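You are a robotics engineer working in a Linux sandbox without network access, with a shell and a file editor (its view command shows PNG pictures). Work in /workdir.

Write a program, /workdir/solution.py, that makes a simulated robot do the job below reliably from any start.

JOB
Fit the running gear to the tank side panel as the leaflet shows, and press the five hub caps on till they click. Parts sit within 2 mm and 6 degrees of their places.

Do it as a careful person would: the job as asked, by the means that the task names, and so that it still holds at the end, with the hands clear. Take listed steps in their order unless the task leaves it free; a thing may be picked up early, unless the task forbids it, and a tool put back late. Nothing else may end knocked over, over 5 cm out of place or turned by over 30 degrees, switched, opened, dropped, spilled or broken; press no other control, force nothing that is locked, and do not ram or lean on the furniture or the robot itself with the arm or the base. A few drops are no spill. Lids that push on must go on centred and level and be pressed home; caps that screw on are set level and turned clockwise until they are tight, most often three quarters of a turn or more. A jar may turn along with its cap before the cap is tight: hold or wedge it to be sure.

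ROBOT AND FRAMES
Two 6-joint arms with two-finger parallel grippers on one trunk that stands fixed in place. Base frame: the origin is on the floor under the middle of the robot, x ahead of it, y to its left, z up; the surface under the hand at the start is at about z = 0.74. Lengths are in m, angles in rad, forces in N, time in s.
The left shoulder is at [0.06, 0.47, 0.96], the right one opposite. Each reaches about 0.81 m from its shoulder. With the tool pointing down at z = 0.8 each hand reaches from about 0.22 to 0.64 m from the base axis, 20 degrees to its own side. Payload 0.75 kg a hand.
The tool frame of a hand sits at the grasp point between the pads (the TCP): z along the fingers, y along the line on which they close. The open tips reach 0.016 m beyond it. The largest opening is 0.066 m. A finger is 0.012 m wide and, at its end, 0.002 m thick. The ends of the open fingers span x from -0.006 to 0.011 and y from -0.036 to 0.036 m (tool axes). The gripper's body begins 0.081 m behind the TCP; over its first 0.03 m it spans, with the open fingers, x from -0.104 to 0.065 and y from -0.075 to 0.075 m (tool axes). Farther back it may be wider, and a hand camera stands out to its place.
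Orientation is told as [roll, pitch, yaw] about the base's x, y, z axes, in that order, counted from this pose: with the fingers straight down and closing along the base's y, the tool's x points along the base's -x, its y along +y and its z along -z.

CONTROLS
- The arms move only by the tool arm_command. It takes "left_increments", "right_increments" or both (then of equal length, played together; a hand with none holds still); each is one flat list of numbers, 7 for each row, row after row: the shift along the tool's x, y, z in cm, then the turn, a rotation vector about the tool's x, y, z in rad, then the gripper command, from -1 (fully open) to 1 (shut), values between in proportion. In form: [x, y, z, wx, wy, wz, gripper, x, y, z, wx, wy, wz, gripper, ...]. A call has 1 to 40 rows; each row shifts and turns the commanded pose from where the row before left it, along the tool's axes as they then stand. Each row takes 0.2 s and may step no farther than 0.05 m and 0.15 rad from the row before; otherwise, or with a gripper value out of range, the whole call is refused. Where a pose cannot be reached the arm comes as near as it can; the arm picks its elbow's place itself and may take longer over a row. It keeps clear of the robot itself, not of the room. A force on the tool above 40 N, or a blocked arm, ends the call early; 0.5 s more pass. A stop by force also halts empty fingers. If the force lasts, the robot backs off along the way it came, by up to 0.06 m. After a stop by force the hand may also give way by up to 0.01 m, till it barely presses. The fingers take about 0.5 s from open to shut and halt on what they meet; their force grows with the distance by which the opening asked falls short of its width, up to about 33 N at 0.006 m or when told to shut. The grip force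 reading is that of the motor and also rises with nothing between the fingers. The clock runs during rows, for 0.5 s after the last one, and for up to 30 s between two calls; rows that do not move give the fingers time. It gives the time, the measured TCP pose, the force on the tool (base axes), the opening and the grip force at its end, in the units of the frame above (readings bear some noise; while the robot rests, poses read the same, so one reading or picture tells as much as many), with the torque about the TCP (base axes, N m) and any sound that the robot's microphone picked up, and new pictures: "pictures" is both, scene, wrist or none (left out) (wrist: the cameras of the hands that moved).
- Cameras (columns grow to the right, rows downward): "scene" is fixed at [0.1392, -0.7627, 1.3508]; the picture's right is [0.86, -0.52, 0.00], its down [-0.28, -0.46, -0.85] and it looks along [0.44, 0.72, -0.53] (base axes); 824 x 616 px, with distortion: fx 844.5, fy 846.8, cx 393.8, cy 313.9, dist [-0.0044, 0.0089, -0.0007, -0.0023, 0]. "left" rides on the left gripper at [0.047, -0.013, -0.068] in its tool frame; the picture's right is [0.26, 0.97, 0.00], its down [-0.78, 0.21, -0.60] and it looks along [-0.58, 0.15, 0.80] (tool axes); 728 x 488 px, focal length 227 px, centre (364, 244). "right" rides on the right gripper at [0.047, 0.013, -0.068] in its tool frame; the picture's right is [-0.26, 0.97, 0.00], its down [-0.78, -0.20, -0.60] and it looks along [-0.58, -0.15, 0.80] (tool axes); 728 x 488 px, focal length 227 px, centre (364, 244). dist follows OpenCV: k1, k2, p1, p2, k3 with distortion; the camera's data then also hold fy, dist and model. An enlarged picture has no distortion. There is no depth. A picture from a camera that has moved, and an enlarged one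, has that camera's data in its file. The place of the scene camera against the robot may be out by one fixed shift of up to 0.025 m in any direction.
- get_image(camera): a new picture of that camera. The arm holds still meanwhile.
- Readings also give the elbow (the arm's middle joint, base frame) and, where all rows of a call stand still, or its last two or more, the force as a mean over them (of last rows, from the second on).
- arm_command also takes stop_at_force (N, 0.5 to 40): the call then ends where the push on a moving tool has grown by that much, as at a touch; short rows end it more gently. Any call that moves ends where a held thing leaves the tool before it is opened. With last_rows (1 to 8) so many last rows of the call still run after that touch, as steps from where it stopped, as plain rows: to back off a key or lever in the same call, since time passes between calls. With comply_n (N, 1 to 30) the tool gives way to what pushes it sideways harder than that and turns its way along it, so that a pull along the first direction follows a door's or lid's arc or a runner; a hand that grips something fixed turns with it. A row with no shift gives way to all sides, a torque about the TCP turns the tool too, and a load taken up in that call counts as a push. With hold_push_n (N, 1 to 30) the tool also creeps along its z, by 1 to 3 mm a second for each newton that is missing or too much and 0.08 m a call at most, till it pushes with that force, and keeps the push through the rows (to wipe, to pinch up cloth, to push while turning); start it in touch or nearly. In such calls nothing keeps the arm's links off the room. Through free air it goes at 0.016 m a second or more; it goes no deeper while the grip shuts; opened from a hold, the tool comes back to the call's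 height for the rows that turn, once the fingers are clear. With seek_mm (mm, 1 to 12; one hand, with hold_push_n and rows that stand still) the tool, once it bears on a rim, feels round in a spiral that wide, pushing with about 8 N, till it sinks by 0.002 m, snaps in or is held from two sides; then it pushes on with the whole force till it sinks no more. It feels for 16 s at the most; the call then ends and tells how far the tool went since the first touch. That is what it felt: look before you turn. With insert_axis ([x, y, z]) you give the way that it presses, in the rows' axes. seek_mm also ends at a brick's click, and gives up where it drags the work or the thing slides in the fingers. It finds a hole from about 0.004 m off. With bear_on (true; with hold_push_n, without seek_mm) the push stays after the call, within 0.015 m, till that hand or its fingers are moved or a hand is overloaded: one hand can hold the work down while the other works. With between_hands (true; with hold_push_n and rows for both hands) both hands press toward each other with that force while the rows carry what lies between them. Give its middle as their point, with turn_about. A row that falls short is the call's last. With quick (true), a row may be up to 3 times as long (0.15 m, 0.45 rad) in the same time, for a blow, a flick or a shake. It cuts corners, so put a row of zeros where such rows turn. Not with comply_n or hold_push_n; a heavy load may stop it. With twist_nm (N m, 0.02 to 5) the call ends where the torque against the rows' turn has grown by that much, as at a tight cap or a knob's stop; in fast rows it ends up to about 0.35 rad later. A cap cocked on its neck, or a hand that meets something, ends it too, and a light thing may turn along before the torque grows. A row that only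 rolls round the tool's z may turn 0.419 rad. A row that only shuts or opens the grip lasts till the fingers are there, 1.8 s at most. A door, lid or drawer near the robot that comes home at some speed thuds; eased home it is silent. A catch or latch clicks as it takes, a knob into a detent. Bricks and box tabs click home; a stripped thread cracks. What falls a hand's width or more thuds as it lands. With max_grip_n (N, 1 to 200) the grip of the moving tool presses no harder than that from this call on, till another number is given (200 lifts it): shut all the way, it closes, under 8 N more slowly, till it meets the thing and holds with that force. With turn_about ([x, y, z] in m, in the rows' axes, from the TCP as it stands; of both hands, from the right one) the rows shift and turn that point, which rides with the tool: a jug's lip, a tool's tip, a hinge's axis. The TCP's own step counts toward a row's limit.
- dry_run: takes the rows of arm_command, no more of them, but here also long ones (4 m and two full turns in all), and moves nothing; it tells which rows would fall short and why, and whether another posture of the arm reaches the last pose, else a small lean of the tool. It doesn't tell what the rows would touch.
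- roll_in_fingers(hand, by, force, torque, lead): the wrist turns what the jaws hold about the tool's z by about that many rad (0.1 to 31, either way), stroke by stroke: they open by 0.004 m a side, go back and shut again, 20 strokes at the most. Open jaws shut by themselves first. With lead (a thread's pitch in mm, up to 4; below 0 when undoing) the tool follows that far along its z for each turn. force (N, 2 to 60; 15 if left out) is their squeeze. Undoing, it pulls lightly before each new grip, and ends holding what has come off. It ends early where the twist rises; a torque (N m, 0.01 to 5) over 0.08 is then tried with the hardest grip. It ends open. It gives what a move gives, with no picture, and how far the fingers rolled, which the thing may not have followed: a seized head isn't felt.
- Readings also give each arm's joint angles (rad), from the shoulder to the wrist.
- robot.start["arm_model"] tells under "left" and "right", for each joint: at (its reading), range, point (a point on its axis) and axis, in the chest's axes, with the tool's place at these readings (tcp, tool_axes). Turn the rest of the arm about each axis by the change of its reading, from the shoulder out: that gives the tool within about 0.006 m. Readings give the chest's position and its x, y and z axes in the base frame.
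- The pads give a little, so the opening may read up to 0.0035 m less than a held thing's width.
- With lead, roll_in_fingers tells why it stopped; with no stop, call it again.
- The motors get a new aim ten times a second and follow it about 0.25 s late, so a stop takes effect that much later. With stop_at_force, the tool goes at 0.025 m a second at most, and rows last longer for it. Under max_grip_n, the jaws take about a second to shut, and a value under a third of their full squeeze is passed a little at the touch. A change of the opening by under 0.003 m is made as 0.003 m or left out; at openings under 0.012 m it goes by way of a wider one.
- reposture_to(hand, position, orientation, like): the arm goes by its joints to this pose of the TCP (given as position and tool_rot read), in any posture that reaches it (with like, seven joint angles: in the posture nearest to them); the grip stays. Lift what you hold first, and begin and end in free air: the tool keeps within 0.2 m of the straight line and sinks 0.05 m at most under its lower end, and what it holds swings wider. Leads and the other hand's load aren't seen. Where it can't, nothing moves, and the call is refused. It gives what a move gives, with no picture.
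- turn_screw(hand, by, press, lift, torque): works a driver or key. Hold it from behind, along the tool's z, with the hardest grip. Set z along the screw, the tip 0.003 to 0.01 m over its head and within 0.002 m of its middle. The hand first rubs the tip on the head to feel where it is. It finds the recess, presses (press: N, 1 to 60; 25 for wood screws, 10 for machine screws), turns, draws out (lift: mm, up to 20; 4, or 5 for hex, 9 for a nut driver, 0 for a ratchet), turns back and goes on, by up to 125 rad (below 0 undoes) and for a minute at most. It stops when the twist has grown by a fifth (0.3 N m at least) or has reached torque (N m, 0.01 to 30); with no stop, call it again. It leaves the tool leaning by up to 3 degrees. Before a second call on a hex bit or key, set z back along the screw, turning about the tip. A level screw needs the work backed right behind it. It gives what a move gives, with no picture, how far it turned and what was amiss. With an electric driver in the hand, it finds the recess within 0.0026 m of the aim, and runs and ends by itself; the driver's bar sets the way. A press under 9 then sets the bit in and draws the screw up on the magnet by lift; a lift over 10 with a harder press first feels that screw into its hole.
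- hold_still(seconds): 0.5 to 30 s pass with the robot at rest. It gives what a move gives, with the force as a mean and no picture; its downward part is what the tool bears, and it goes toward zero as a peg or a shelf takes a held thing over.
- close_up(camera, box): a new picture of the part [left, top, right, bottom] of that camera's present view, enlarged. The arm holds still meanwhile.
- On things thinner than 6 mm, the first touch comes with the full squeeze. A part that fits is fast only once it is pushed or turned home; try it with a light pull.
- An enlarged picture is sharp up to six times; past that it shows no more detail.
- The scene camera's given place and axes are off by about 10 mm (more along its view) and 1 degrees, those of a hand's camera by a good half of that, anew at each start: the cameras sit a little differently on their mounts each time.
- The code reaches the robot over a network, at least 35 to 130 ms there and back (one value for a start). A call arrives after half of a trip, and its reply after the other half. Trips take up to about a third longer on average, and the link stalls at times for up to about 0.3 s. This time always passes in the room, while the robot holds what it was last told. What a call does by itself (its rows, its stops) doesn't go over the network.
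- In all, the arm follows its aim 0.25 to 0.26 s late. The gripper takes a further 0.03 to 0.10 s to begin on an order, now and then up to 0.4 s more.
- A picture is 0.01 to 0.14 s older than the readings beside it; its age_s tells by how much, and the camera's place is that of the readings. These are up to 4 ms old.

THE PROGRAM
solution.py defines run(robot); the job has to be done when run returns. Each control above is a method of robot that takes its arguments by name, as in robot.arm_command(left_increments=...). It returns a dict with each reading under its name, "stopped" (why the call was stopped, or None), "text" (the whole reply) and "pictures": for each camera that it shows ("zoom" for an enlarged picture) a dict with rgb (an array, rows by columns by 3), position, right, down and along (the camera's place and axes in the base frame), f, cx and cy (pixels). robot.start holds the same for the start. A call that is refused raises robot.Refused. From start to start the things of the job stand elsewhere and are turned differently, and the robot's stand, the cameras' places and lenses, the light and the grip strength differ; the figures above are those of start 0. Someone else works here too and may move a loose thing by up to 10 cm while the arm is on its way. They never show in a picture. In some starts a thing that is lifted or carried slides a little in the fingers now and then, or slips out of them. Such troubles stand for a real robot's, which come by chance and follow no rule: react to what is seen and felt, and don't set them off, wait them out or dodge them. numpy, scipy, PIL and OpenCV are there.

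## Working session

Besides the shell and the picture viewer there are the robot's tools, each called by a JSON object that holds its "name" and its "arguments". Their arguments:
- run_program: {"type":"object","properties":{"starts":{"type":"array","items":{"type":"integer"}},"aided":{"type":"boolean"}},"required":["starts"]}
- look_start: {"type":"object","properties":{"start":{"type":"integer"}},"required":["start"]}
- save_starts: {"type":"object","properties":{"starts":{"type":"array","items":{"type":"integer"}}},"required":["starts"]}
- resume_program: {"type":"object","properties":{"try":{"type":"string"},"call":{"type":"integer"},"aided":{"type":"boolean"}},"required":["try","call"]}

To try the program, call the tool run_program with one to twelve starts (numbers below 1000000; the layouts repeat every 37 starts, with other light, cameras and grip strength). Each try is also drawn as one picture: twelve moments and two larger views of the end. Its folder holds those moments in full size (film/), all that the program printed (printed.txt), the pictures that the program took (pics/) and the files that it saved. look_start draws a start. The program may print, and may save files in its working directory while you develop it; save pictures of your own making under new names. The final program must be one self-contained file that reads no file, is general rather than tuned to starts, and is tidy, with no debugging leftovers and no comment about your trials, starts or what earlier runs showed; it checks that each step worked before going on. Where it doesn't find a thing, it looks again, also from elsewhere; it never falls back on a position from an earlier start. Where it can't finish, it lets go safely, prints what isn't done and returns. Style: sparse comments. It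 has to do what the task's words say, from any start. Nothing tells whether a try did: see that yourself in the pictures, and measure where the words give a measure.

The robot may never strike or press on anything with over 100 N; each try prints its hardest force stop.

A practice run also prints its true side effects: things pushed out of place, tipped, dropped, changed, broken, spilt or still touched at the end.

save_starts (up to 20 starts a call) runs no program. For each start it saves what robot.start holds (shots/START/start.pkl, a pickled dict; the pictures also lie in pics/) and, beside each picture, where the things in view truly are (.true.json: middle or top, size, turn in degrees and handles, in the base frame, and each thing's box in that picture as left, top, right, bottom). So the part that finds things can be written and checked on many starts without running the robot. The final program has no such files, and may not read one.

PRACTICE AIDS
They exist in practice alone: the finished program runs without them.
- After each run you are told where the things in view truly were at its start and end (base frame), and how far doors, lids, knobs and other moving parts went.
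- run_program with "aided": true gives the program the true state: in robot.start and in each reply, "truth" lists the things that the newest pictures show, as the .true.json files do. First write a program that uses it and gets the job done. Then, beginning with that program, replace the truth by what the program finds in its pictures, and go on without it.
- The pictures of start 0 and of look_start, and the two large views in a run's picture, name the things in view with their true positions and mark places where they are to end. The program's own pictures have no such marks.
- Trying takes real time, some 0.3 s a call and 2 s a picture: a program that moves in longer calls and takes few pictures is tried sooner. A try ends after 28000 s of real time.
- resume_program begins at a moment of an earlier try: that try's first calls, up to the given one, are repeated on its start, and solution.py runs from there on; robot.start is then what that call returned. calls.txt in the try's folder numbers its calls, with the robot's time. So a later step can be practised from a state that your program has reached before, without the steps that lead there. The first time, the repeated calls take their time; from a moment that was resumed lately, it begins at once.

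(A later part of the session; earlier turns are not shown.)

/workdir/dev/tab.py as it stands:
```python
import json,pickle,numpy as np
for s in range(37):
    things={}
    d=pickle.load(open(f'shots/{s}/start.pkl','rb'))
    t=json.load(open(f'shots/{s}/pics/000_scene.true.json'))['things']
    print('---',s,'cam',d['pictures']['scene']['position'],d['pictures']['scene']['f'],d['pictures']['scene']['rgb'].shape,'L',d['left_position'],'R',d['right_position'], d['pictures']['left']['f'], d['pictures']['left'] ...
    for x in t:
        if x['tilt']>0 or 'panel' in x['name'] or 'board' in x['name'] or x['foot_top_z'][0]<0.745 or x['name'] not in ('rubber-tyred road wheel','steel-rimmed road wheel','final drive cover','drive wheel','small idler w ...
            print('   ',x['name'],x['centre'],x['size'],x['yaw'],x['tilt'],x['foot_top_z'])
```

```bash
cd /workdir; sed -i "s/x\['tilt'\]>0/x.get('tilt',99)>0/; s/print('   ',x\['name'\].*/print('   ',x['name'],x.get('centre'),x.get('size'),x.get('yaw'),x.get('tilt'),x.get('foot_top_z'), '' if 'tilt' in x else x)/; s/range(37)/range(23,37)/" dev/tab.py; python3 dev/tab.py | grep -v "project board"
```

```text
--- 23 cam [ 0.0741 -0.0215  1.7369] 761.5 (616, 824, 3) L [0.3475, 0.0582, 1.0371] R [0.471, -0.3646, 1.0103] 227.3 (488, 728, 3) 16
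    rubber-tyred road wheel [0.522, -0.466, 0.756] [0.052, 0.052, 0.022] -157.0 11 [0.738, 0.774] 
    hub cap [0.645, -0.096, 0.746] [0.016, 0.016, 0.012] 110.0 0 [0.74, 0.752] 
    hub cap [0.323, 0.019, 0.746] [0.016, 0.016, 0.012] -138.0 0 [0.74, 0.752] 
    tank side panel [0.557, -0.05, 0.766] [0.38, 0.047, 0.037] -90.0 0 [0.748, 0.785] 
    duster [0.581, -0.712, 0.756] None None None None {'name': 'duster', 'centre': [0.581, -0.712, 0.756], 'corners': [[0.483, -0.704, 0.743], [0.514, -0.785, 0.76], [0.672, -0.772, 0.743], [0.683, -0.638, 0.742]], 'top_z': 0.801, 'own_corners': [[0.523, -0.776, 0.741], [0.483, -0.704, 0.743], [0.667, -0.694, 0.741], [0.647, -0.781, 0.741]], 'lies_open': 0.27, 'box': [730, 132, 819, 218]}
--- 24 cam [ 0.1496 -0.8106  1.3658] 775.7 (616, 824, 3) L [0.3391, 0.0945, 0.9959] R [0.3913, -0.2177, 0.9947] 227.3 (488, 728, 3) 15
    rubber-tyred road wheel [0.517, -0.471, 0.755] [0.052, 0.052, 0.022] -177.0 10 [0.74, 0.771] 
    steel-rimmed road wheel [0.639, 0.362, 0.756] [0.05, 0.05, 0.022] -41.0 13 [0.738, 0.775] 
    tank side panel [0.608, -0.05, 0.766] [0.38, 0.047, 0.037] -90.0 0 [0.748, 0.785] 
--- 25 cam [0.1276 0.129  1.7317] 677.6 (616, 824, 3) L [0.2686, 0.1068, 1.06] R [0.3117, -0.1661, 1.084] 227.3 (488, 728, 3) 15
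    hub cap [0.594, -0.001, 0.746] [0.016, 0.016, 0.012] 179.0 0 [0.74, 0.752] 
    tank side panel [0.507, 0.05, 0.766] [0.38, 0.047, 0.037] -90.0 0 [0.748, 0.785] 
--- 26 cam [ 0.0596 -0.4268  1.6038] 807.4 (616, 824, 3) L [0.3854, 0.2713, 1.0277] R [0.2845, -0.0476, 1.0735] 227.3 (488, 728, 3) 15
    tank side panel [0.507, 0.05, 0.766] [0.38, 0.047, 0.037] -90.0 0 [0.748, 0.785] 
--- 27 cam [0.173  0.0908 1.8317] 609.0 (616, 824, 3) L [0.3124, 0.1656, 1.0442] R [0.3238, -0.1408, 1.0544] 227.3 (488, 728, 3) 15
    rubber-tyred road wheel [0.534, -0.391, 0.751] [0.052, 0.052, 0.022] 104.0 0 [0.74, 0.762] 
    drive wheel [0.279, -0.189, 0.756] [0.04, 0.04, 0.02] 28.0 21 [0.738, 0.775] 
    small idler wheel [0.596, -0.212, 0.755] [0.031, 0.031, 0.02] 83.0 20 [0.739, 0.77] 
    tank side panel [0.507, 0.05, 0.766] [0.38, 0.047, 0.037] -90.0 0 [0.748, 0.785] 
--- 28 cam [ 3.0000e-04 -9.2800e-02  1.7431e+00] 758.3 (616, 824, 3) L [0.3338, 0.1147, 1.012] R [0.4141, -0.3171, 1.0373] 227.3 (488, 728, 3) 15
    steel-rimmed road wheel [0.481, -0.458, 0.757] [0.05, 0.05, 0.022] -128.0 16 [0.737, 0.777] 
    drive wheel [0.277, -0.038, 0.756] [0.04, 0.04, 0.02] -87.0 19 [0.74, 0.772] 
    hub cap [0.595, -0.083, 0.746] [0.016, 0.016, 0.012] -174.0 0 [0.74, 0.752] 
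    tank side panel [0.507, -0.05, 0.766] [0.38, 0.047, 0.037] -90.0 0 [0.748, 0.785] 
--- 29 cam [ 0.3513 -0.7977  1.1401] 767.9 (616, 824, 3) L [0.3243, 0.1396, 1.0202] R [0.3349, -0.1098, 1.0376] 227.3 (488, 728, 3) 15
    steel-rimmed road wheel [0.589, 0.318, 0.758] [0.05, 0.05, 0.022] -44.0 19 [0.737, 0.78] 
    tank side panel [0.507, 0.05, 0.766] [0.38, 0.047, 0.037] -90.0 0 [0.748, 0.785] 
--- 30 cam [ 0.1298 -0.2544  1.7325] 786.8 (616, 824, 3) L [0.3242, 0.1404, 1.0618] R [0.3344, -0.1105, 0.9791] 227.3 (488, 728, 3) 16
    hub cap [0.259, 0.029, 0.746] [0.016, 0.016, 0.012] -40.0 180 [0.74, 0.752] 
    tank side panel [0.507, 0.0, 0.766] [0.38, 0.047, 0.037] -90.0 0 [0.748, 0.785] 
    wheels leaflet [0.742, 0.021, 0.873] [0.42, 0.193, 0.265] -100.0 0 [0.74, 1.005] 
--- 31 cam [ 0.2271 -0.4011  1.6372] 694.6 (616, 824, 3) L [0.4409, 0.3095, 1.0002] R [0.3363, -0.1051, 1.009] 227.3 (488, 728, 3) 16
    rubber-tyred road wheel [0.596, -0.237, 0.751] [0.052, 0.052, 0.022] -175.0 0 [0.74, 0.762] 
    rubber-tyred road wheel [0.319, 0.386, 0.756] [0.052, 0.052, 0.022] 164.0 11 [0.739, 0.773] 
    hub cap [0.325, -0.076, 0.746] [0.016, 0.016, 0.012] 112.0 0 [0.74, 0.752] 
    tank side panel [0.557, 0.2, 0.766] [0.38, 0.047, 0.037] -90.0 0 [0.748, 0.785] 
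    wheels leaflet [0.756, 0.133, 0.873] [0.42, 0.193, 0.265] -90.0 0 [0.74, 1.005] 
--- 32 cam [ 0.1584 -0.1392  1.771 ] 717.9 (616, 824, 3) L [0.3382, 0.2455, 1.0664] R [0.2887, -0.0013, 1.0378] 227.3 (488, 728, 3) 15
    steel-rimmed road wheel [0.648, 0.389, 0.756] [0.05, 0.05, 0.022] -153.0 13 [0.738, 0.775] 
    steel-rimmed road wheel [0.593, -0.355, 0.751] [0.05, 0.05, 0.022] -20.0 0 [0.74, 0.762] 
    rubber-tyred road wheel [0.319, 0.236, 0.756] [0.052, 0.052, 0.022] 110.0 12 [0.739, 0.773] 
    hub cap [0.661, 0.324, 0.746] [0.016, 0.016, 0.012] 18.0 180 [0.74, 0.752] 
    hub cap [0.326, 0.06, 0.746] [0.016, 0.016, 0.012] 26.0 0 [0.74, 0.752] 
    tank side panel [0.557, 0.1, 0.766] [0.38, 0.047, 0.037] -90.0 0 [0.748, 0.785] 
--- 33 cam [ 0.2554 -0.8379  1.1607] 792.6 (616, 824, 3) L [0.35, 0.0328, 0.9544] R [0.3436, -0.314, 1.0386] 227.3 (488, 728, 3) 16
    steel-rimmed road wheel [0.277, 0.135, 0.757] [0.05, 0.05, 0.022] -33.0 16 [0.737, 0.777] 
    hub cap [0.263, 0.221, 0.746] [0.016, 0.016, 0.012] 35.0 180 [0.74, 0.752] 
    tank side panel [0.507, 0.0, 0.766] [0.38, 0.047, 0.037] -90.0 0 [0.748, 0.785] 
    wheels leaflet [0.751, -0.023, 0.873] [0.42, 0.193, 0.265] -89.0 0 [0.74, 1.005] 
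--- 34 cam [-0.2037 -0.4733  1.4287] 768.2 (616, 824, 3) L [0.3256, 0.1373, 1.0546] R [0.3754, -0.1806, 1.0057] 227.3 (488, 728, 3) 16
    steel-rimmed road wheel [0.589, -0.333, 0.758] [0.05, 0.05, 0.022] 155.0 18 [0.738, 0.779] 
    drive wheel [0.28, -0.014, 0.757] [0.04, 0.04, 0.02] -80.0 22 [0.739, 0.775] 
    hub cap [0.595, -0.038, 0.746] [0.016, 0.016, 0.012] -99.0 0 [0.74, 0.752] 
    tank side panel [0.507, -0.05, 0.766] [0.38, 0.047, 0.037] -90.0 0 [0.748, 0.785] 
    wheels leaflet [0.755, -0.011, 0.873] [0.42, 0.193, 0.265] -98.0 0 [0.74, 1.005] 
--- 35 cam [0.092  0.4752 1.6355] 734.1 (616, 824, 3) L [0.3986, 0.2892, 1.0515] R [0.33, -0.122, 1.0388] 227.3 (488, 728, 3) 15
    rubber-tyred road wheel [0.277, 0.135, 0.757] [0.052, 0.052, 0.022] 72.0 15 [0.738, 0.777] 
    tank side panel [0.507, 0.05, 0.766] [0.38, 0.047, 0.037] -90.0 0 [0.748, 0.785] 
    wheels leaflet [0.745, 0.151, 0.873] [0.42, 0.193, 0.265] -89.0 0 [0.74, 1.005] 
--- 36 cam [ 0.1779 -0.8673  1.1171] 844.5 (616, 824, 3) L [0.3218, 0.1455, 1.0599] R [0.3214, -0.1462, 1.0448] 227.3 (488, 728, 3) 15
    small idler wheel [0.603, -0.458, 0.75] [0.031, 0.031, 0.02] -136.0 0 [0.74, 0.76] 
    hub cap [0.323, 0.151, 0.746] [0.016, 0.016, 0.012] -110.0 0 [0.74, 0.752] 
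    tank side panel [0.557, 0.0, 0.766] [0.38, 0.047, 0.037] -90.0 0 [0.748, 0.785] 
```

```bash
cd /workdir; cat > dev/mont.py <<'E'
import sys,cv2,numpy as np
def mont(files,out,cols=3,w=None):
    ims=[cv2.imread(f) if isinstance(f,str) else f for f in files]
    if w: ims=[cv2.resize(i,(w,int(i.shape[0]*w/i.shape[1])),interpolation=cv2.INTER_AREA) for i in ims]
    H=max(i.shape[0] for i in ims);W=max(i.shape[1] for i in ims)
    rows=(len(ims)+cols-1)//cols
    o=np.zeros((H*rows,W*cols,3),np.uint8)
    for k,i in enumerate(ims):
        o[k//cols*H:k//cols*H+i.shape[0],k%cols*W:k%cols*W+i.shape[1]]=i
    cv2.imwrite(out,o)
if __name__=='__main__':
    mont(sys.argv[4:],sys.argv[1],int(sys.argv[2]),int(sys.argv[3]) or None)
E
python3 dev/mont.py /tmp/m.png 3 600 $(for s in 2 3 4 5 6 11 14 19 22; do echo shots/$s/pics/000_scene.png; done)
```

```text
(no output)
```

View /tmp/m.png

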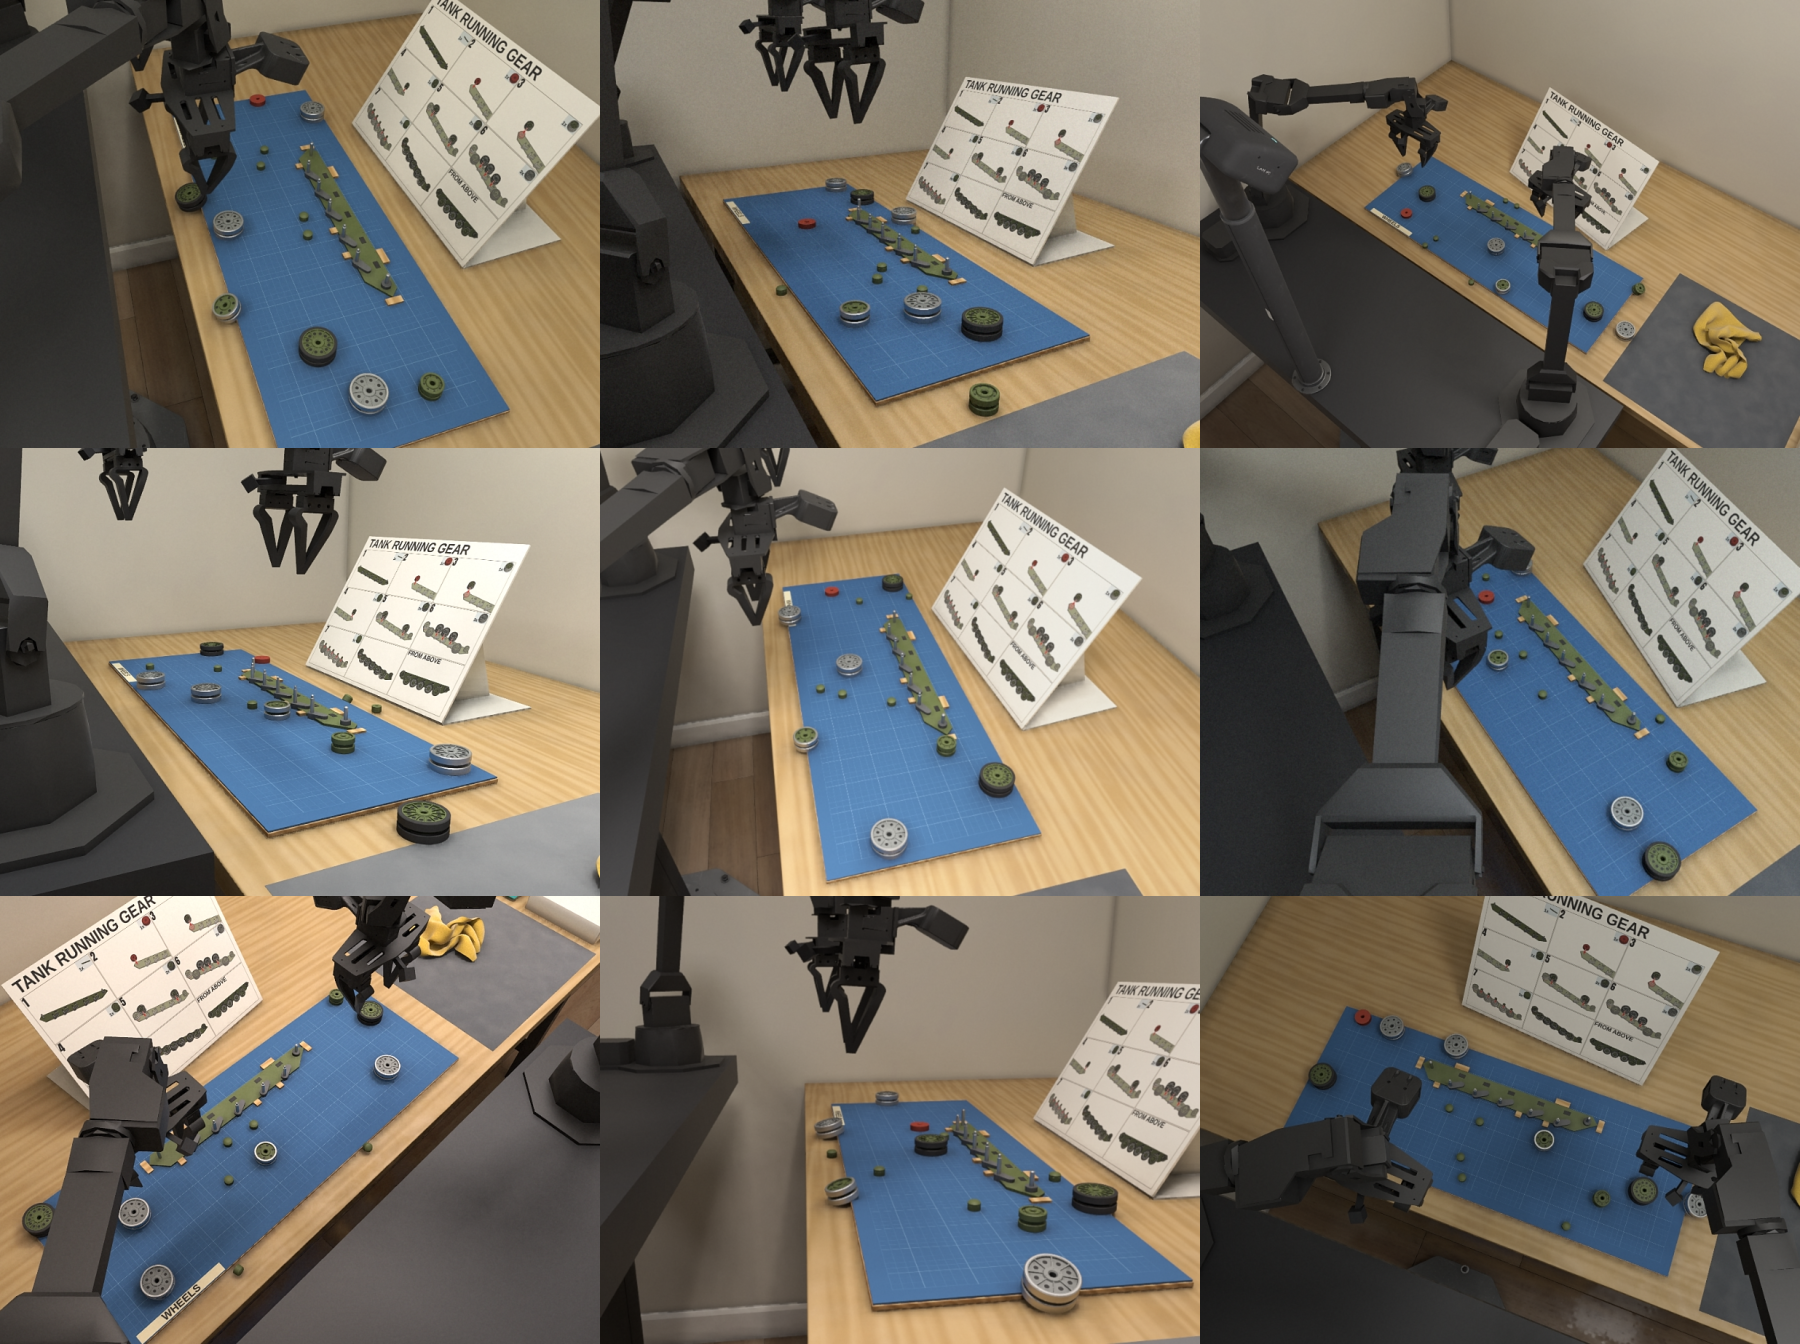

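```bash
cd /workdir; cat > solution.py <<'E'
import numpy as np, cv2
def run(robot):
    print(dir(robot))
    def cu(cam,box,name):
        r=robot.close_up(camera=cam,box=box)
        p=r['pictures']['zoom']
        print(name,{k:(v if k!='rgb' else v.shape) for k,v in p.items()}, r['text'][:200], list(r))
        cv2.imwrite(name+'.png',p['rgb'][...,::-1])
    r=robot.get_image(camera='scene')
    print(r['text'])
    for t in robot.start['truth']: print(t)
    cu('scene',[440,0,824,290],'leaf')
    for i,(x,y) in enumerate([(480,20),(580,40),(660,60),(470,90),(560,100),(640,130),(460,130),(550,160),(620,170)]):
        cu('scene',[x-20,y-10,x+120,y+95],f'l{i}')
    cu('scene',[380,200,680,360],'panel')
    cu('scene',[380,200,520,300],'panel1')
    cu('scene',[480,230,620,330],'panel2')
    cu('scene',[540,240,680,340],'panel3')
E
```

```text
(no output)
```

{"name": "run_program", "arguments": {"starts": [22], "aided": true}}

```text
start 22: the program ran to its end; ended at 1 s after 15 calls; force stops 0; side effects: none; picture: runs/004_start22/film.png
truly, at the start (base frame, m): rubber-tyred road wheel middle [0.47, -0.31, 0.759], turned -121.0 degrees; steel-rimmed road wheel middle [0.624, 0.137, 0.759], turned 179.0 degrees; steel-rimmed road wheel middle [0.482, -0.412, 0.756], turned 85.0 degrees; steel-rimmed road wheel middle [0.616, 0.279, 0.759], turned -172.0 degrees; rubber-tyred road wheel middle [0.465, 0.369, 0.759], turned -66.0 degrees; final drive cover middle [0.619, 0.351, 0.753], turned 177.0 degrees; drive wheel middle [0.497, -0.1, 0.758], turned 90.0 degrees; small idler wheel middle [0.428, -0.24, 0.758], turned 150.0 degrees; hub cap middle [0.372, 0.024, 0.754], turned -128.0 degrees; hub cap middle [0.49, 0.033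, 0.754], turned -14.0 degrees; hub cap middle [0.495, 0.101, 0.754], turned 130.0 degrees; hub cap middle [0.409, 0.042, 0.754], turned -112.0 degrees; hub cap middle [0.356, -0.194, 0.754], turned 123.0 degrees; wheels project board middle [0.485, 0.0, 0.746], turned -90.0 degrees; tank side panel middle [0.557, 0.0, 0.766], turned -90.0 degrees
truly, at the end (base frame, m): rubber-tyred road wheel middle [0.47, -0.31, 0.759], turned -121.0 degrees; steel-rimmed road wheel middle [0.624, 0.137, 0.759], turned 179.0 degrees; steel-rimmed road wheel middle [0.482, -0.412, 0.756], turned 85.0 degrees; steel-rimmed road wheel middle [0.616, 0.279, 0.759], turned -172.0 degrees; rubber-tyred road wheel middle [0.465, 0.369, 0.759], turned -66.0 degrees; final drive cover middle [0.619, 0.351, 0.753], turned 177.0 degrees; drive wheel middle [0.497, -0.1, 0.758], turned 90.0 degrees; small idler wheel middle [0.428, -0.24, 0.758], turned 150.0 degrees; hub cap middle [0.372, 0.024, 0.754], turned -128.0 degrees; hub cap middle [0.49, 0.033, 0.754], turned -14.0 degrees; hub cap middle [0.495, 0.101, 0.754], turned 130.0 degrees; hub cap middle [0.409, 0.042, 0.754], turned -112.0 degrees; hub cap middle [0.356, -0.194, 0.754], turned 123.0 degrees; wheels project board middle [0.485, 0.0, 0.746], turned -90.0 degrees; tank side panel middle [0.557, 0.0, 0.766], turned -90.0 degrees
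'stopped', 'text', '5.85 times; it has an f, cx and cy of its own', 'truth', 'pictures']
l7 {'position': array([ 0.1986, -0.0997,  1.7428]), 'right': array([ 0.3645, -0.9312,  0.    ]), 'down': array([-0.8917, -0.349 , -0.2883]), 'along': array([ 0.2684,  0.1051, -0.9576]), 'f': 4108.3, 'cx': -795.8, 'cy': 956.3, 'age_s': 0.051, 'rgb': (613, 824, 3)} 5.84 times; it has an f, cx and cy of its own ['stopped', 'text', '5.84 times; it has an f, cx and cy of its own', 'truth', 'pictures']
l8 {'position': array([ 0.1986, -0.0997,  1.7428]), 'right': array([ 0.3645, -0.9312,  0.    ]), 'down': array([-0.8917, -0.349 , -0.2883]), 'along': array([ 0.2684,  0.1051, -0.9576]), 'f': 4108.3, 'cx': -1206.8, 'cy': 897.8, 'age_s': 0.065, 'rgb': (613, 824, 3)} 5.84 times; it has an f, cx and cy of its own ['stopped', 'text', '5.84 times; it has an f, cx and cy of its own', 'truth', 'pictures']
panel {'position': array([ 0.1986, -0.0997,  1.7428]), 'right': array([ 0.3645, -0.9312,  0.    ]), 'down': array([-0.8917, -0.349 , -0.2883]), 'along': array([ 0.2684,  0.1051, -0.9576]), 'f': 1925.5, 'cx': 37.7, 'cy': 399.0, 'age_s': 0.068, 'rgb': (613, 824, 3)} 2.74 times; it has an f, cx and cy of its own ['stopped', 'text', '2.74 times; it has an f, cx and cy of its own', 'truth', 'pictures']
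panel1 {'position': array([ 0.1986, -0.0997,  1.7428]), 'right': array([ 0.3645, -0.9312,  0.    ]), 'down': array([-0.8917, -0.349 , -0.2883]), 'along': array([ 0.2684,  0.1051, -0.9576]), 'f': 4133.7, 'cx': 80.9, 'cy': 681.2, 'age_s': 0.072, 'rgb': (613, 824, 3)} 5.88 times; it has an f, cx and cy of its own ['stopped', 'text', '5.88 times; it has an f, cx and cy of its own', 'truth', 'pictures']
panel2 {'position': array([ 0.1986, -0.0997,  1.7428]), 'right': array([ 0.3645, -0.9312,  0.    ]), 'down': array([-0.8917, -0.349 , -0.2883]), 'along': array([ 0.2684,  0.1051, -0.9576]), 'f': 4126.3, 'cx': -506.6, 'cy': 505.0, 'age_s': 0.086, 'rgb': (613, 824, 3)} 5.87 times; it has an f, cx and cy of its own ['stopped', 'text', '5.87 times; it has an f, cx and cy of its own', 'truth', 'pictures']
panel3 {'position': array([ 0.1986, -0.0997,  1.7428]), 'right': array([ 0.3645, -0.9312,  0.    ]), 'down': array([-0.8917, -0.349 , -0.2883]), 'along': array([ 0.2684,  0.1051, -0.9576]), 'f': 4116.5, 'cx': -857.1, 'cy': 446.0, 'age_s': 0.09, 'rgb': (613, 824, 3)} 5.85 times; it has an f, cx and cy of its own ['stopped', 'text', '5.85 times; it has an f, cx and cy of its own', 'truth', 'pictures']
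```

```bash
cd /workdir; ls runs/004_start22 runs/004_start22/*/; head -c 2500 runs/004_start22/printed.txt; cat runs/004_start22/calls.txt | head -5; cd runs/004_start22; python3 ../../dev/mont.py /tmp/m.png 2 0 leaf.png panel.png panel1.png panel2.png
```

```text
runs/004_start22:
calls.txt
film
film.png
l0.png
l1.png
l2.png
l3.png
l4.png
l5.png
l6.png
l7.png
l8.png
leaf.png
panel.png
panel1.png
panel2.png
panel3.png
pics
printed.txt
solution.py

runs/004_start22/film/:
00_0s.png
01_0s.png
02_0s.png
03_0s.png
04_0s.png
05_0s.png
06_0s.png
07_0s.png
08_0s.png
09_1s.png
10_1s.png
11_1s.png

runs/004_start22/pics/:
000_left.json
000_left.png
000_right.json
000_right.png
000_scene.json
000_scene.png
001_scene.json
001_scene.png
002_zoom.json
002_zoom.png
003_zoom.json
003_zoom.png
004_zoom.json
004_zoom.png
005_zoom.json
005_zoom.png
006_zoom.json
006_zoom.png
007_zoom.json
007_zoom.png
008_zoom.json
008_zoom.png
009_zoom.json
009_zoom.png
010_zoom.json
010_zoom.png
011_zoom.json
011_zoom.png
012_zoom.json
012_zoom.png
013_zoom.json
013_zoom.png
014_zoom.json
014_zoom.png
015_zoom.json
015_zoom.png
['Refused', '__class__', '__delattr__', '__dict__', '__dir__', '__doc__', '__eq__', '__firstlineno__', '__format__', '__ge__', '__getattr__', '__getattribute__', '__getstate__', '__gt__', '__hash__', '__init__', '__init_subclass__', '__le__', '__lt__', '__module__', '__ne__', '__new__', '__reduce__', '__reduce_ex__', '__repr__', '__setattr__', '__sizeof__', '__static_attributes__', '__str__', '__subclasshook__', '__weakref__', '_answer', '_n', 'start']
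taken
{'name': 'rubber-tyred road wheel', 'centre': [0.47, -0.31, 0.759], 'size': [0.052, 0.052, 0.022], 'yaw': -121.0, 'tilt': 0, 'foot_top_z': [0.748, 0.77]}
{'name': 'steel-rimmed road wheel', 'centre': [0.624, 0.137, 0.759], 'size': [0.05, 0.05, 0.022], 'yaw': 179.0, 'tilt': 0, 'foot_top_z': [0.748, 0.77]}
{'name': 'steel-rimmed road wheel', 'centre': [0.482, -0.412, 0.756], 'size': [0.05, 0.05, 0.022], 'yaw': 85.0, 'tilt': 13, 'foot_top_z': [0.74, 0.773]}
{'name': 'steel-rimmed road wheel', 'centre': [0.616, 0.279, 0.759], 'size': [0.05, 0.05, 0.022], 'yaw': -172.0, 'tilt': 0, 'foot_top_z': [0.748, 0.77]}
{'name': 'rubber-tyred road wheel', 'centre': [0.465, 0.369, 0.759], 'size': [0.052, 0.052, 0.022], 'yaw': -66.0, 'tilt': 0, 'foot_top_z': [0.748, 0.77]}
{'name': 'final drive cover', 'centre': [0.619, 0.351, 0.753], 'size': [0.034, 0.034, 0.01], 'yaw': 177.0, 'tilt': 0, 'foot_top_z': [0.748, 0.758]}
{'name': 'drive wheel', 'centre': [0.497, -0.1, 0.758], 'size': [0.04, 0.04, 0.02], 'yaw': 90.0, 'tilt': 0, 'foot_top_z': [0.748, 0.768]}
{'name': 'small idler wheel', 'centre': [0.428, -0.24, 0.758], 'size': [0.031, 0.031, 0.02], 'yaw': 150.0, 'tilt': 0, 'foot_top_z': [0.748, 0.768]}
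{'name': 'hub cap', 'centre': [0.372, 0.024, 0.754], 'size': [0.016, 0.016, 0.012], 'yaw': -128.0, 'tilt': 0, 'foot_top_z': [0.748, 0.76]}
{'name': 'hub cap', 'centre': [0.49, 0.033, 0.754], 'size': [0.016, 0.016, 0.012], 'yaw': -14.0, 'tilt': 0, 'foot_top_z': [0.748, 0.76]}
{'name': 'hub cap', 'centre': [0.495, 0.101, 0.754], 'size': [0.016, 0.016, 0.012], 'yaw': 130.0, 'tilt': 0, 'foot_top_z': [0.748, 0.76]}
{'name': 'hub cap', 'centre': [0.409, 0.042, 0.754], 'size': [0.016, 0.016, 0.012], 'yaw': -112.0, 'tilt': 0, 'foot_top_z': [0.748, 0.76]}
{'name': 'hub cap', 'centre': [0.356, -0.194, 0.754], 'size': [0.016, 0.016, 0.012], 'yaw': 123.0, 'tilt': 0, 'foot_top_z': [0.748, 0.76]}
{'name': 'wheels project board', 'centre': [0.485, 0.0, 0.746], 'size': [0.8, 0.3, 0.013], 'yaw': -90.0, 'tilt': 0, 'foot_top_z': [0.74, 0.753]}
1 0.1 s get_image
2 0.1 s close_up
3 0.2 s close_up
4 0.3 s close_up
5 0.4 s close_up
```

View /tmp/m.png

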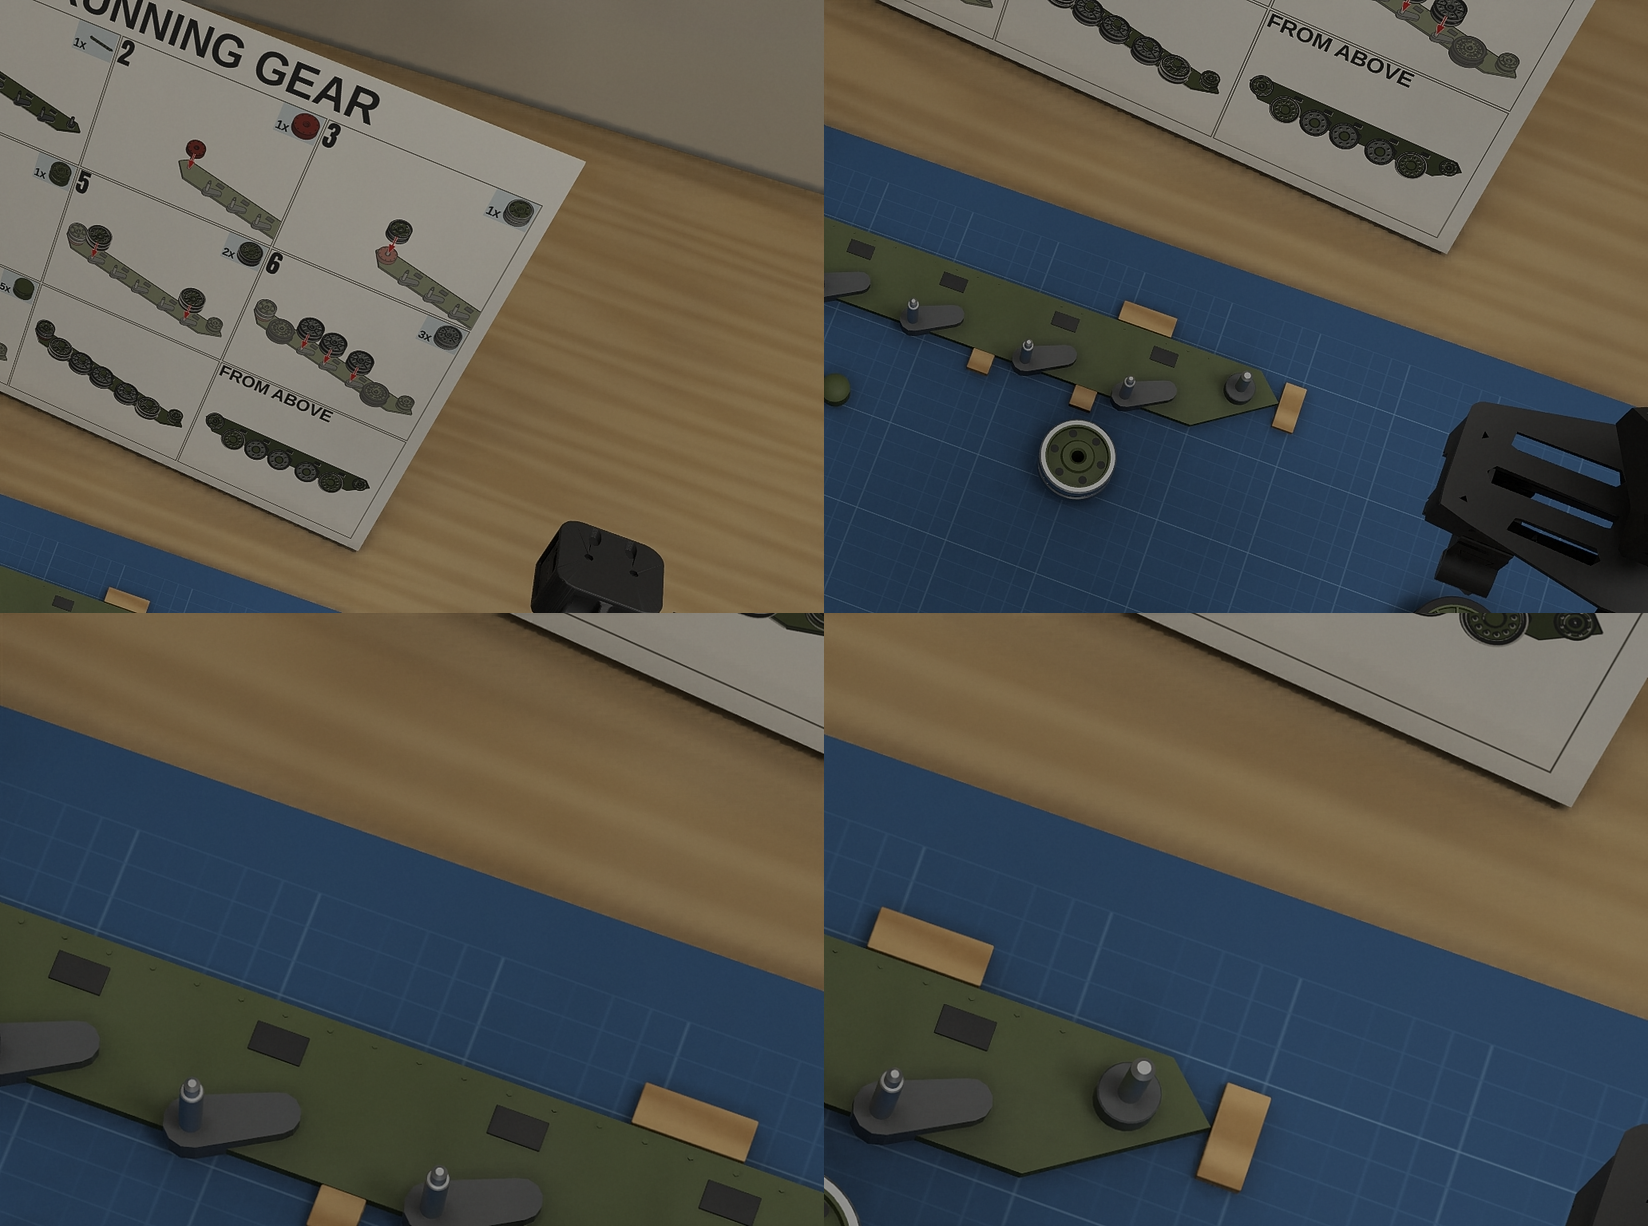

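```bash
cd /workdir/runs/004_start22; python3 - <<'E'
import cv2,sys,numpy as np
sys.path.insert(0,'../../dev')
from mont import mont
ims=[np.clip(cv2.imread(f'l{i}.png')*1.8,0,255).astype(np.uint8) for i in (0,1,3,4)]
mont(ims,'/tmp/m.png',2)
E
```

```text
(no output)
```

View /tmp/m.png

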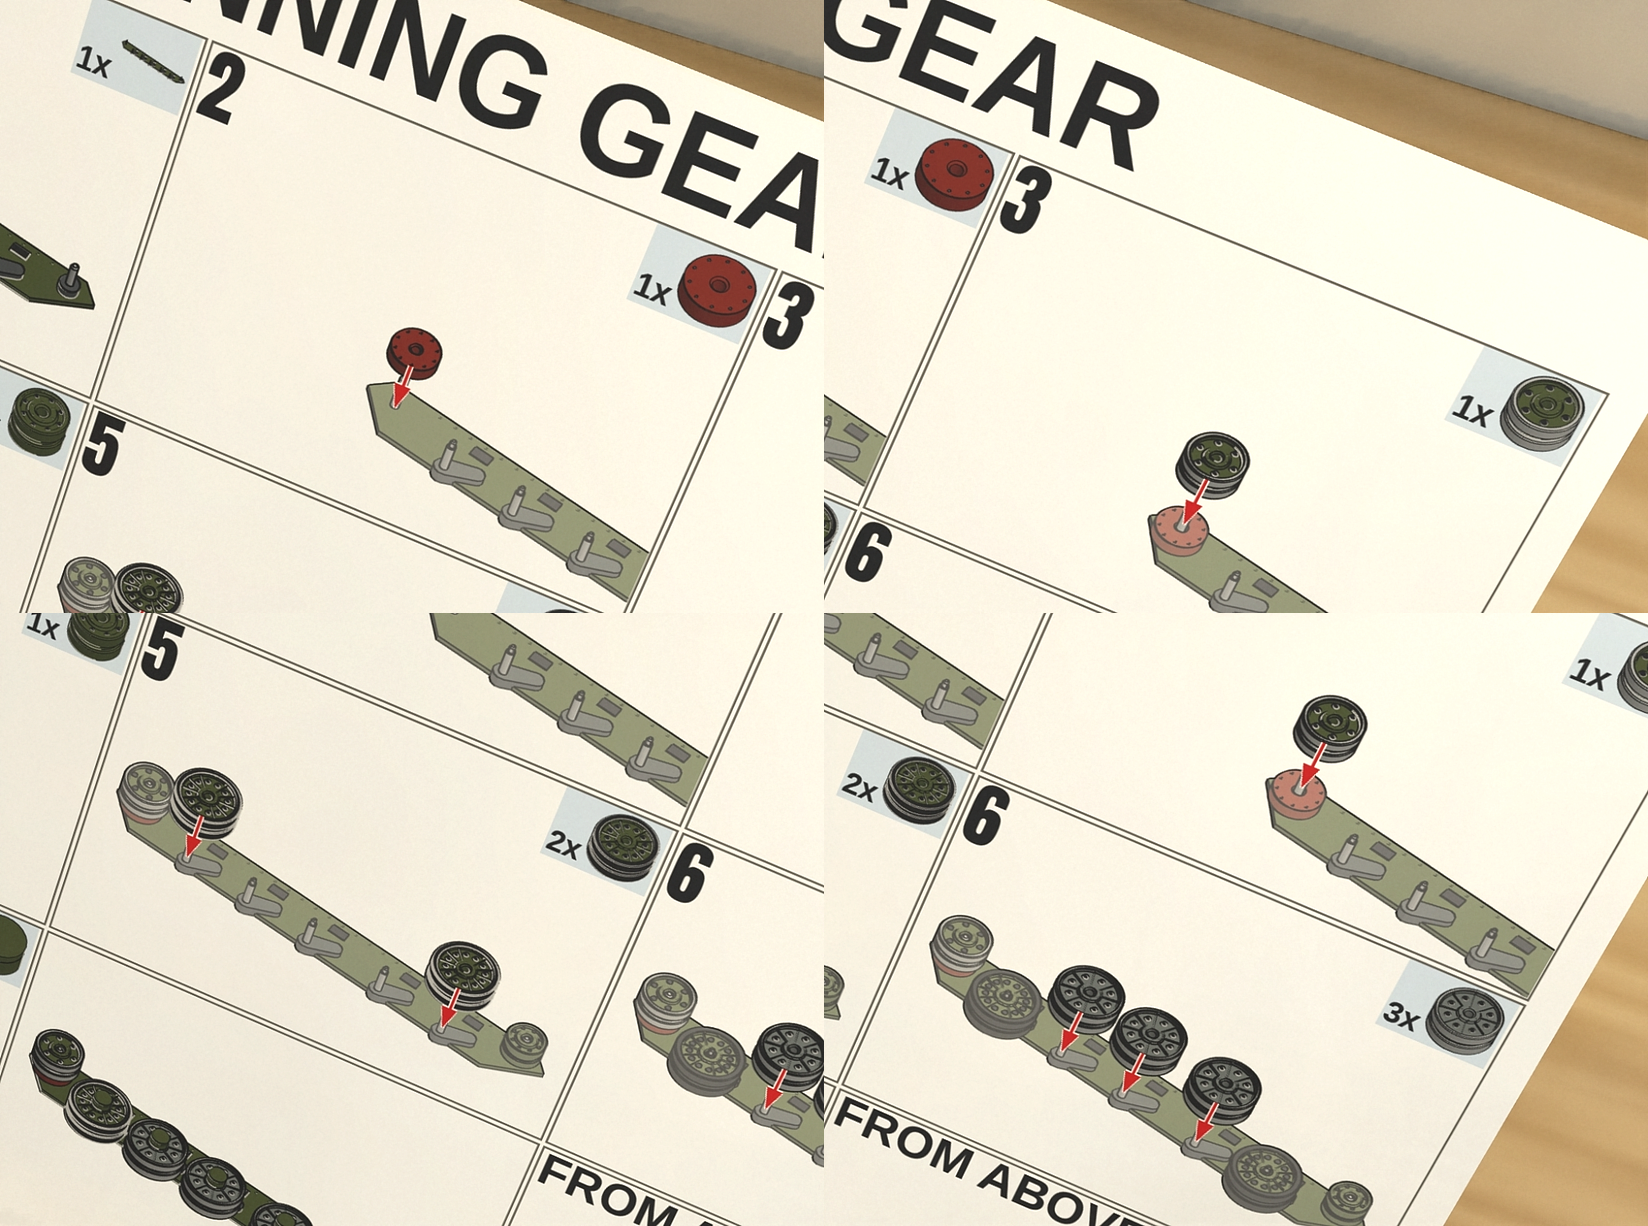

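```bash
cd /workdir; python3 - <<'E'
import pickle,numpy as np
S=set()
for s in range(37):
    d=pickle.load(open(f'shots/{s}/start.pkl','rb'))
    m=d['arm_model']
    p=np.array(m['left']['point']);q=np.array(m['right']['point'])
    S.add((tuple(p[1]),tuple(q[1]),round(np.linalg.norm(p[3]-p[1]),3),round(np.linalg.norm(p[5]-p[3]),3),round(np.linalg.norm(np.array(m['left']['tcp'])-p[5]),3),tuple(np.round(d['chest position'],2))))
for x in S: print(x)
E
cat > dev/base.py <<'E'
import numpy as np, cv2, pickle
from scipy.spatial.transform import Rotation as Rot
R0=np.diag([-1.,1,-1])
def rot_of(rpy): return Rot.from_euler('xyz',rpy).as_matrix()@R0
def rpy_of(R): return Rot.from_matrix(R@R0.T).as_euler('xyz')
def lean_rot(az,lean,roll=0.):
    return Rot.from_euler('z',az).as_matrix()@Rot.from_euler('y',-lean).as_matrix()@R0@Rot.from_euler('z',roll).as_matrix()
class Arm:
    def __init__(s,robot,name):
        s.r=robot;s.n=name;s.take(robot.start);s.cp=s.p.copy();s.cR=s.R.copy();s.g=-1.
    def take(s,r):
        s.p=np.array(r[s.n+'_position']);s.R=rot_of(r[s.n+'_tool_rot']);s.last=r
    def rows(s,p,R,step=.04,rs=.12,n=1):
        rv=Rot.from_matrix(s.cR.T@R).as_rotvec()
        n=max(n,int(np.ceil(max(np.linalg.norm(p-s.cp)/step,np.linalg.norm(rv)/rs))))
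        out=[];Rc=s.cR
        for i in range(n):
            out+=list(Rc.T@(p-s.cp)/n*100)+list(rv/n)+[s.g]
            Rc=Rc@Rot.from_rotvec(rv/n).as_matrix()
        return [float(x) for x in out]
    def go(s,p=None,R=None,hold=0,step=.04,n=1,**kw):
        p=s.cp if p is None else np.array(p,float);R=s.cR if R is None else R
        rows=s.rows(p,R,step=step,n=n)+[0,0,0,0,0,0,s.g]*hold
        r=s.r.arm_command(**{s.n+'_increments':rows},**kw)
        s.cp=p.copy();s.cR=R.copy();s.take(r)
        return r
    def show(s,tag=''):
        r=s.last
        print(tag,'t',r['time_s'],'cmd',np.round(s.cp*1000,1),'err',np.round((s.p-s.cp)*1000,1),'rot',np.round(np.degrees(Rot.from_matrix(s.R@s.cR.T).as_rotvec()),2),'F',r[s.n+'_contact_force'],'q',r[s.n+'_joint angles'],'w',r[s.n+'_width'],r['stopped'] or '')
E
cat > solution.py <<'E'
import sys; sys.path.insert(0,'/workdir/dev')
E
cat dev/base.py > solution.py; cat >> solution.py <<'E'
def run(robot):
    L=Arm(robot,'left');Rr=Arm(robot,'right')
    log=[]
    def pic(a,tag):
        r=robot.get_image(camera=a.n); log.append((tag,a.n,a.last,r['pictures'][a.n]))
    L.show('start')
    r=L.go(); L.show('zero'); print(r['text'])
    L.go([.40,.16,.92],lean_rot(0,0)); L.show('a'); pic(L,'a')
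    for i in range(3): L.go(); L.show('zero')
    for d in ([1,0,0],[0,1,0],[0,0,1]):
        for sg in (1,-1):
            for i in range(6):
                L.go(L.cp+sg*np.array(d)*.002); L.show(f'{d}{sg}')
    L.go([.45,.12,.86],lean_rot(0,0)); L.show('b'); pic(L,'b')
    L.go([.50,.06,.84],lean_rot(-.75,.5)); L.show('c'); pic(L,'c'); robot.get_image(camera='scene')
    for d in ([1,0,0],[0,1,0],[0,0,1]):
        for sg in (1,-1):
            for i in range(6):
                L.go(L.cp+sg*np.array(d)*.002); L.show(f'{d}{sg}')
    L.go([.42,.16,.92],lean_rot(-.75,0)); L.show('d')
    L.go([.42,.16,.92],lean_rot(-.75,0,1.4)); L.show('d'); pic(L,'d')
    L.go([.42,.16,.92],lean_rot(-.75,0,2.9)); L.show('e'); pic(L,'e')
    L.go([.50,.06,.86],lean_rot(-1.0,.5,np.pi)); L.show('f'); pic(L,'f'); robot.get_image(camera='scene')
    pickle.dump(log,open('log.pkl','wb'))
E
```

```text
((np.float64(0.06), np.float64(0.47), np.float64(0.0)), (np.float64(0.06), np.float64(-0.47), np.float64(0.0)), np.float64(0.306), np.float64(0.3), np.float64(0.2), (np.float64(0.0), np.float64(-0.0), np.float64(0.96)))
```

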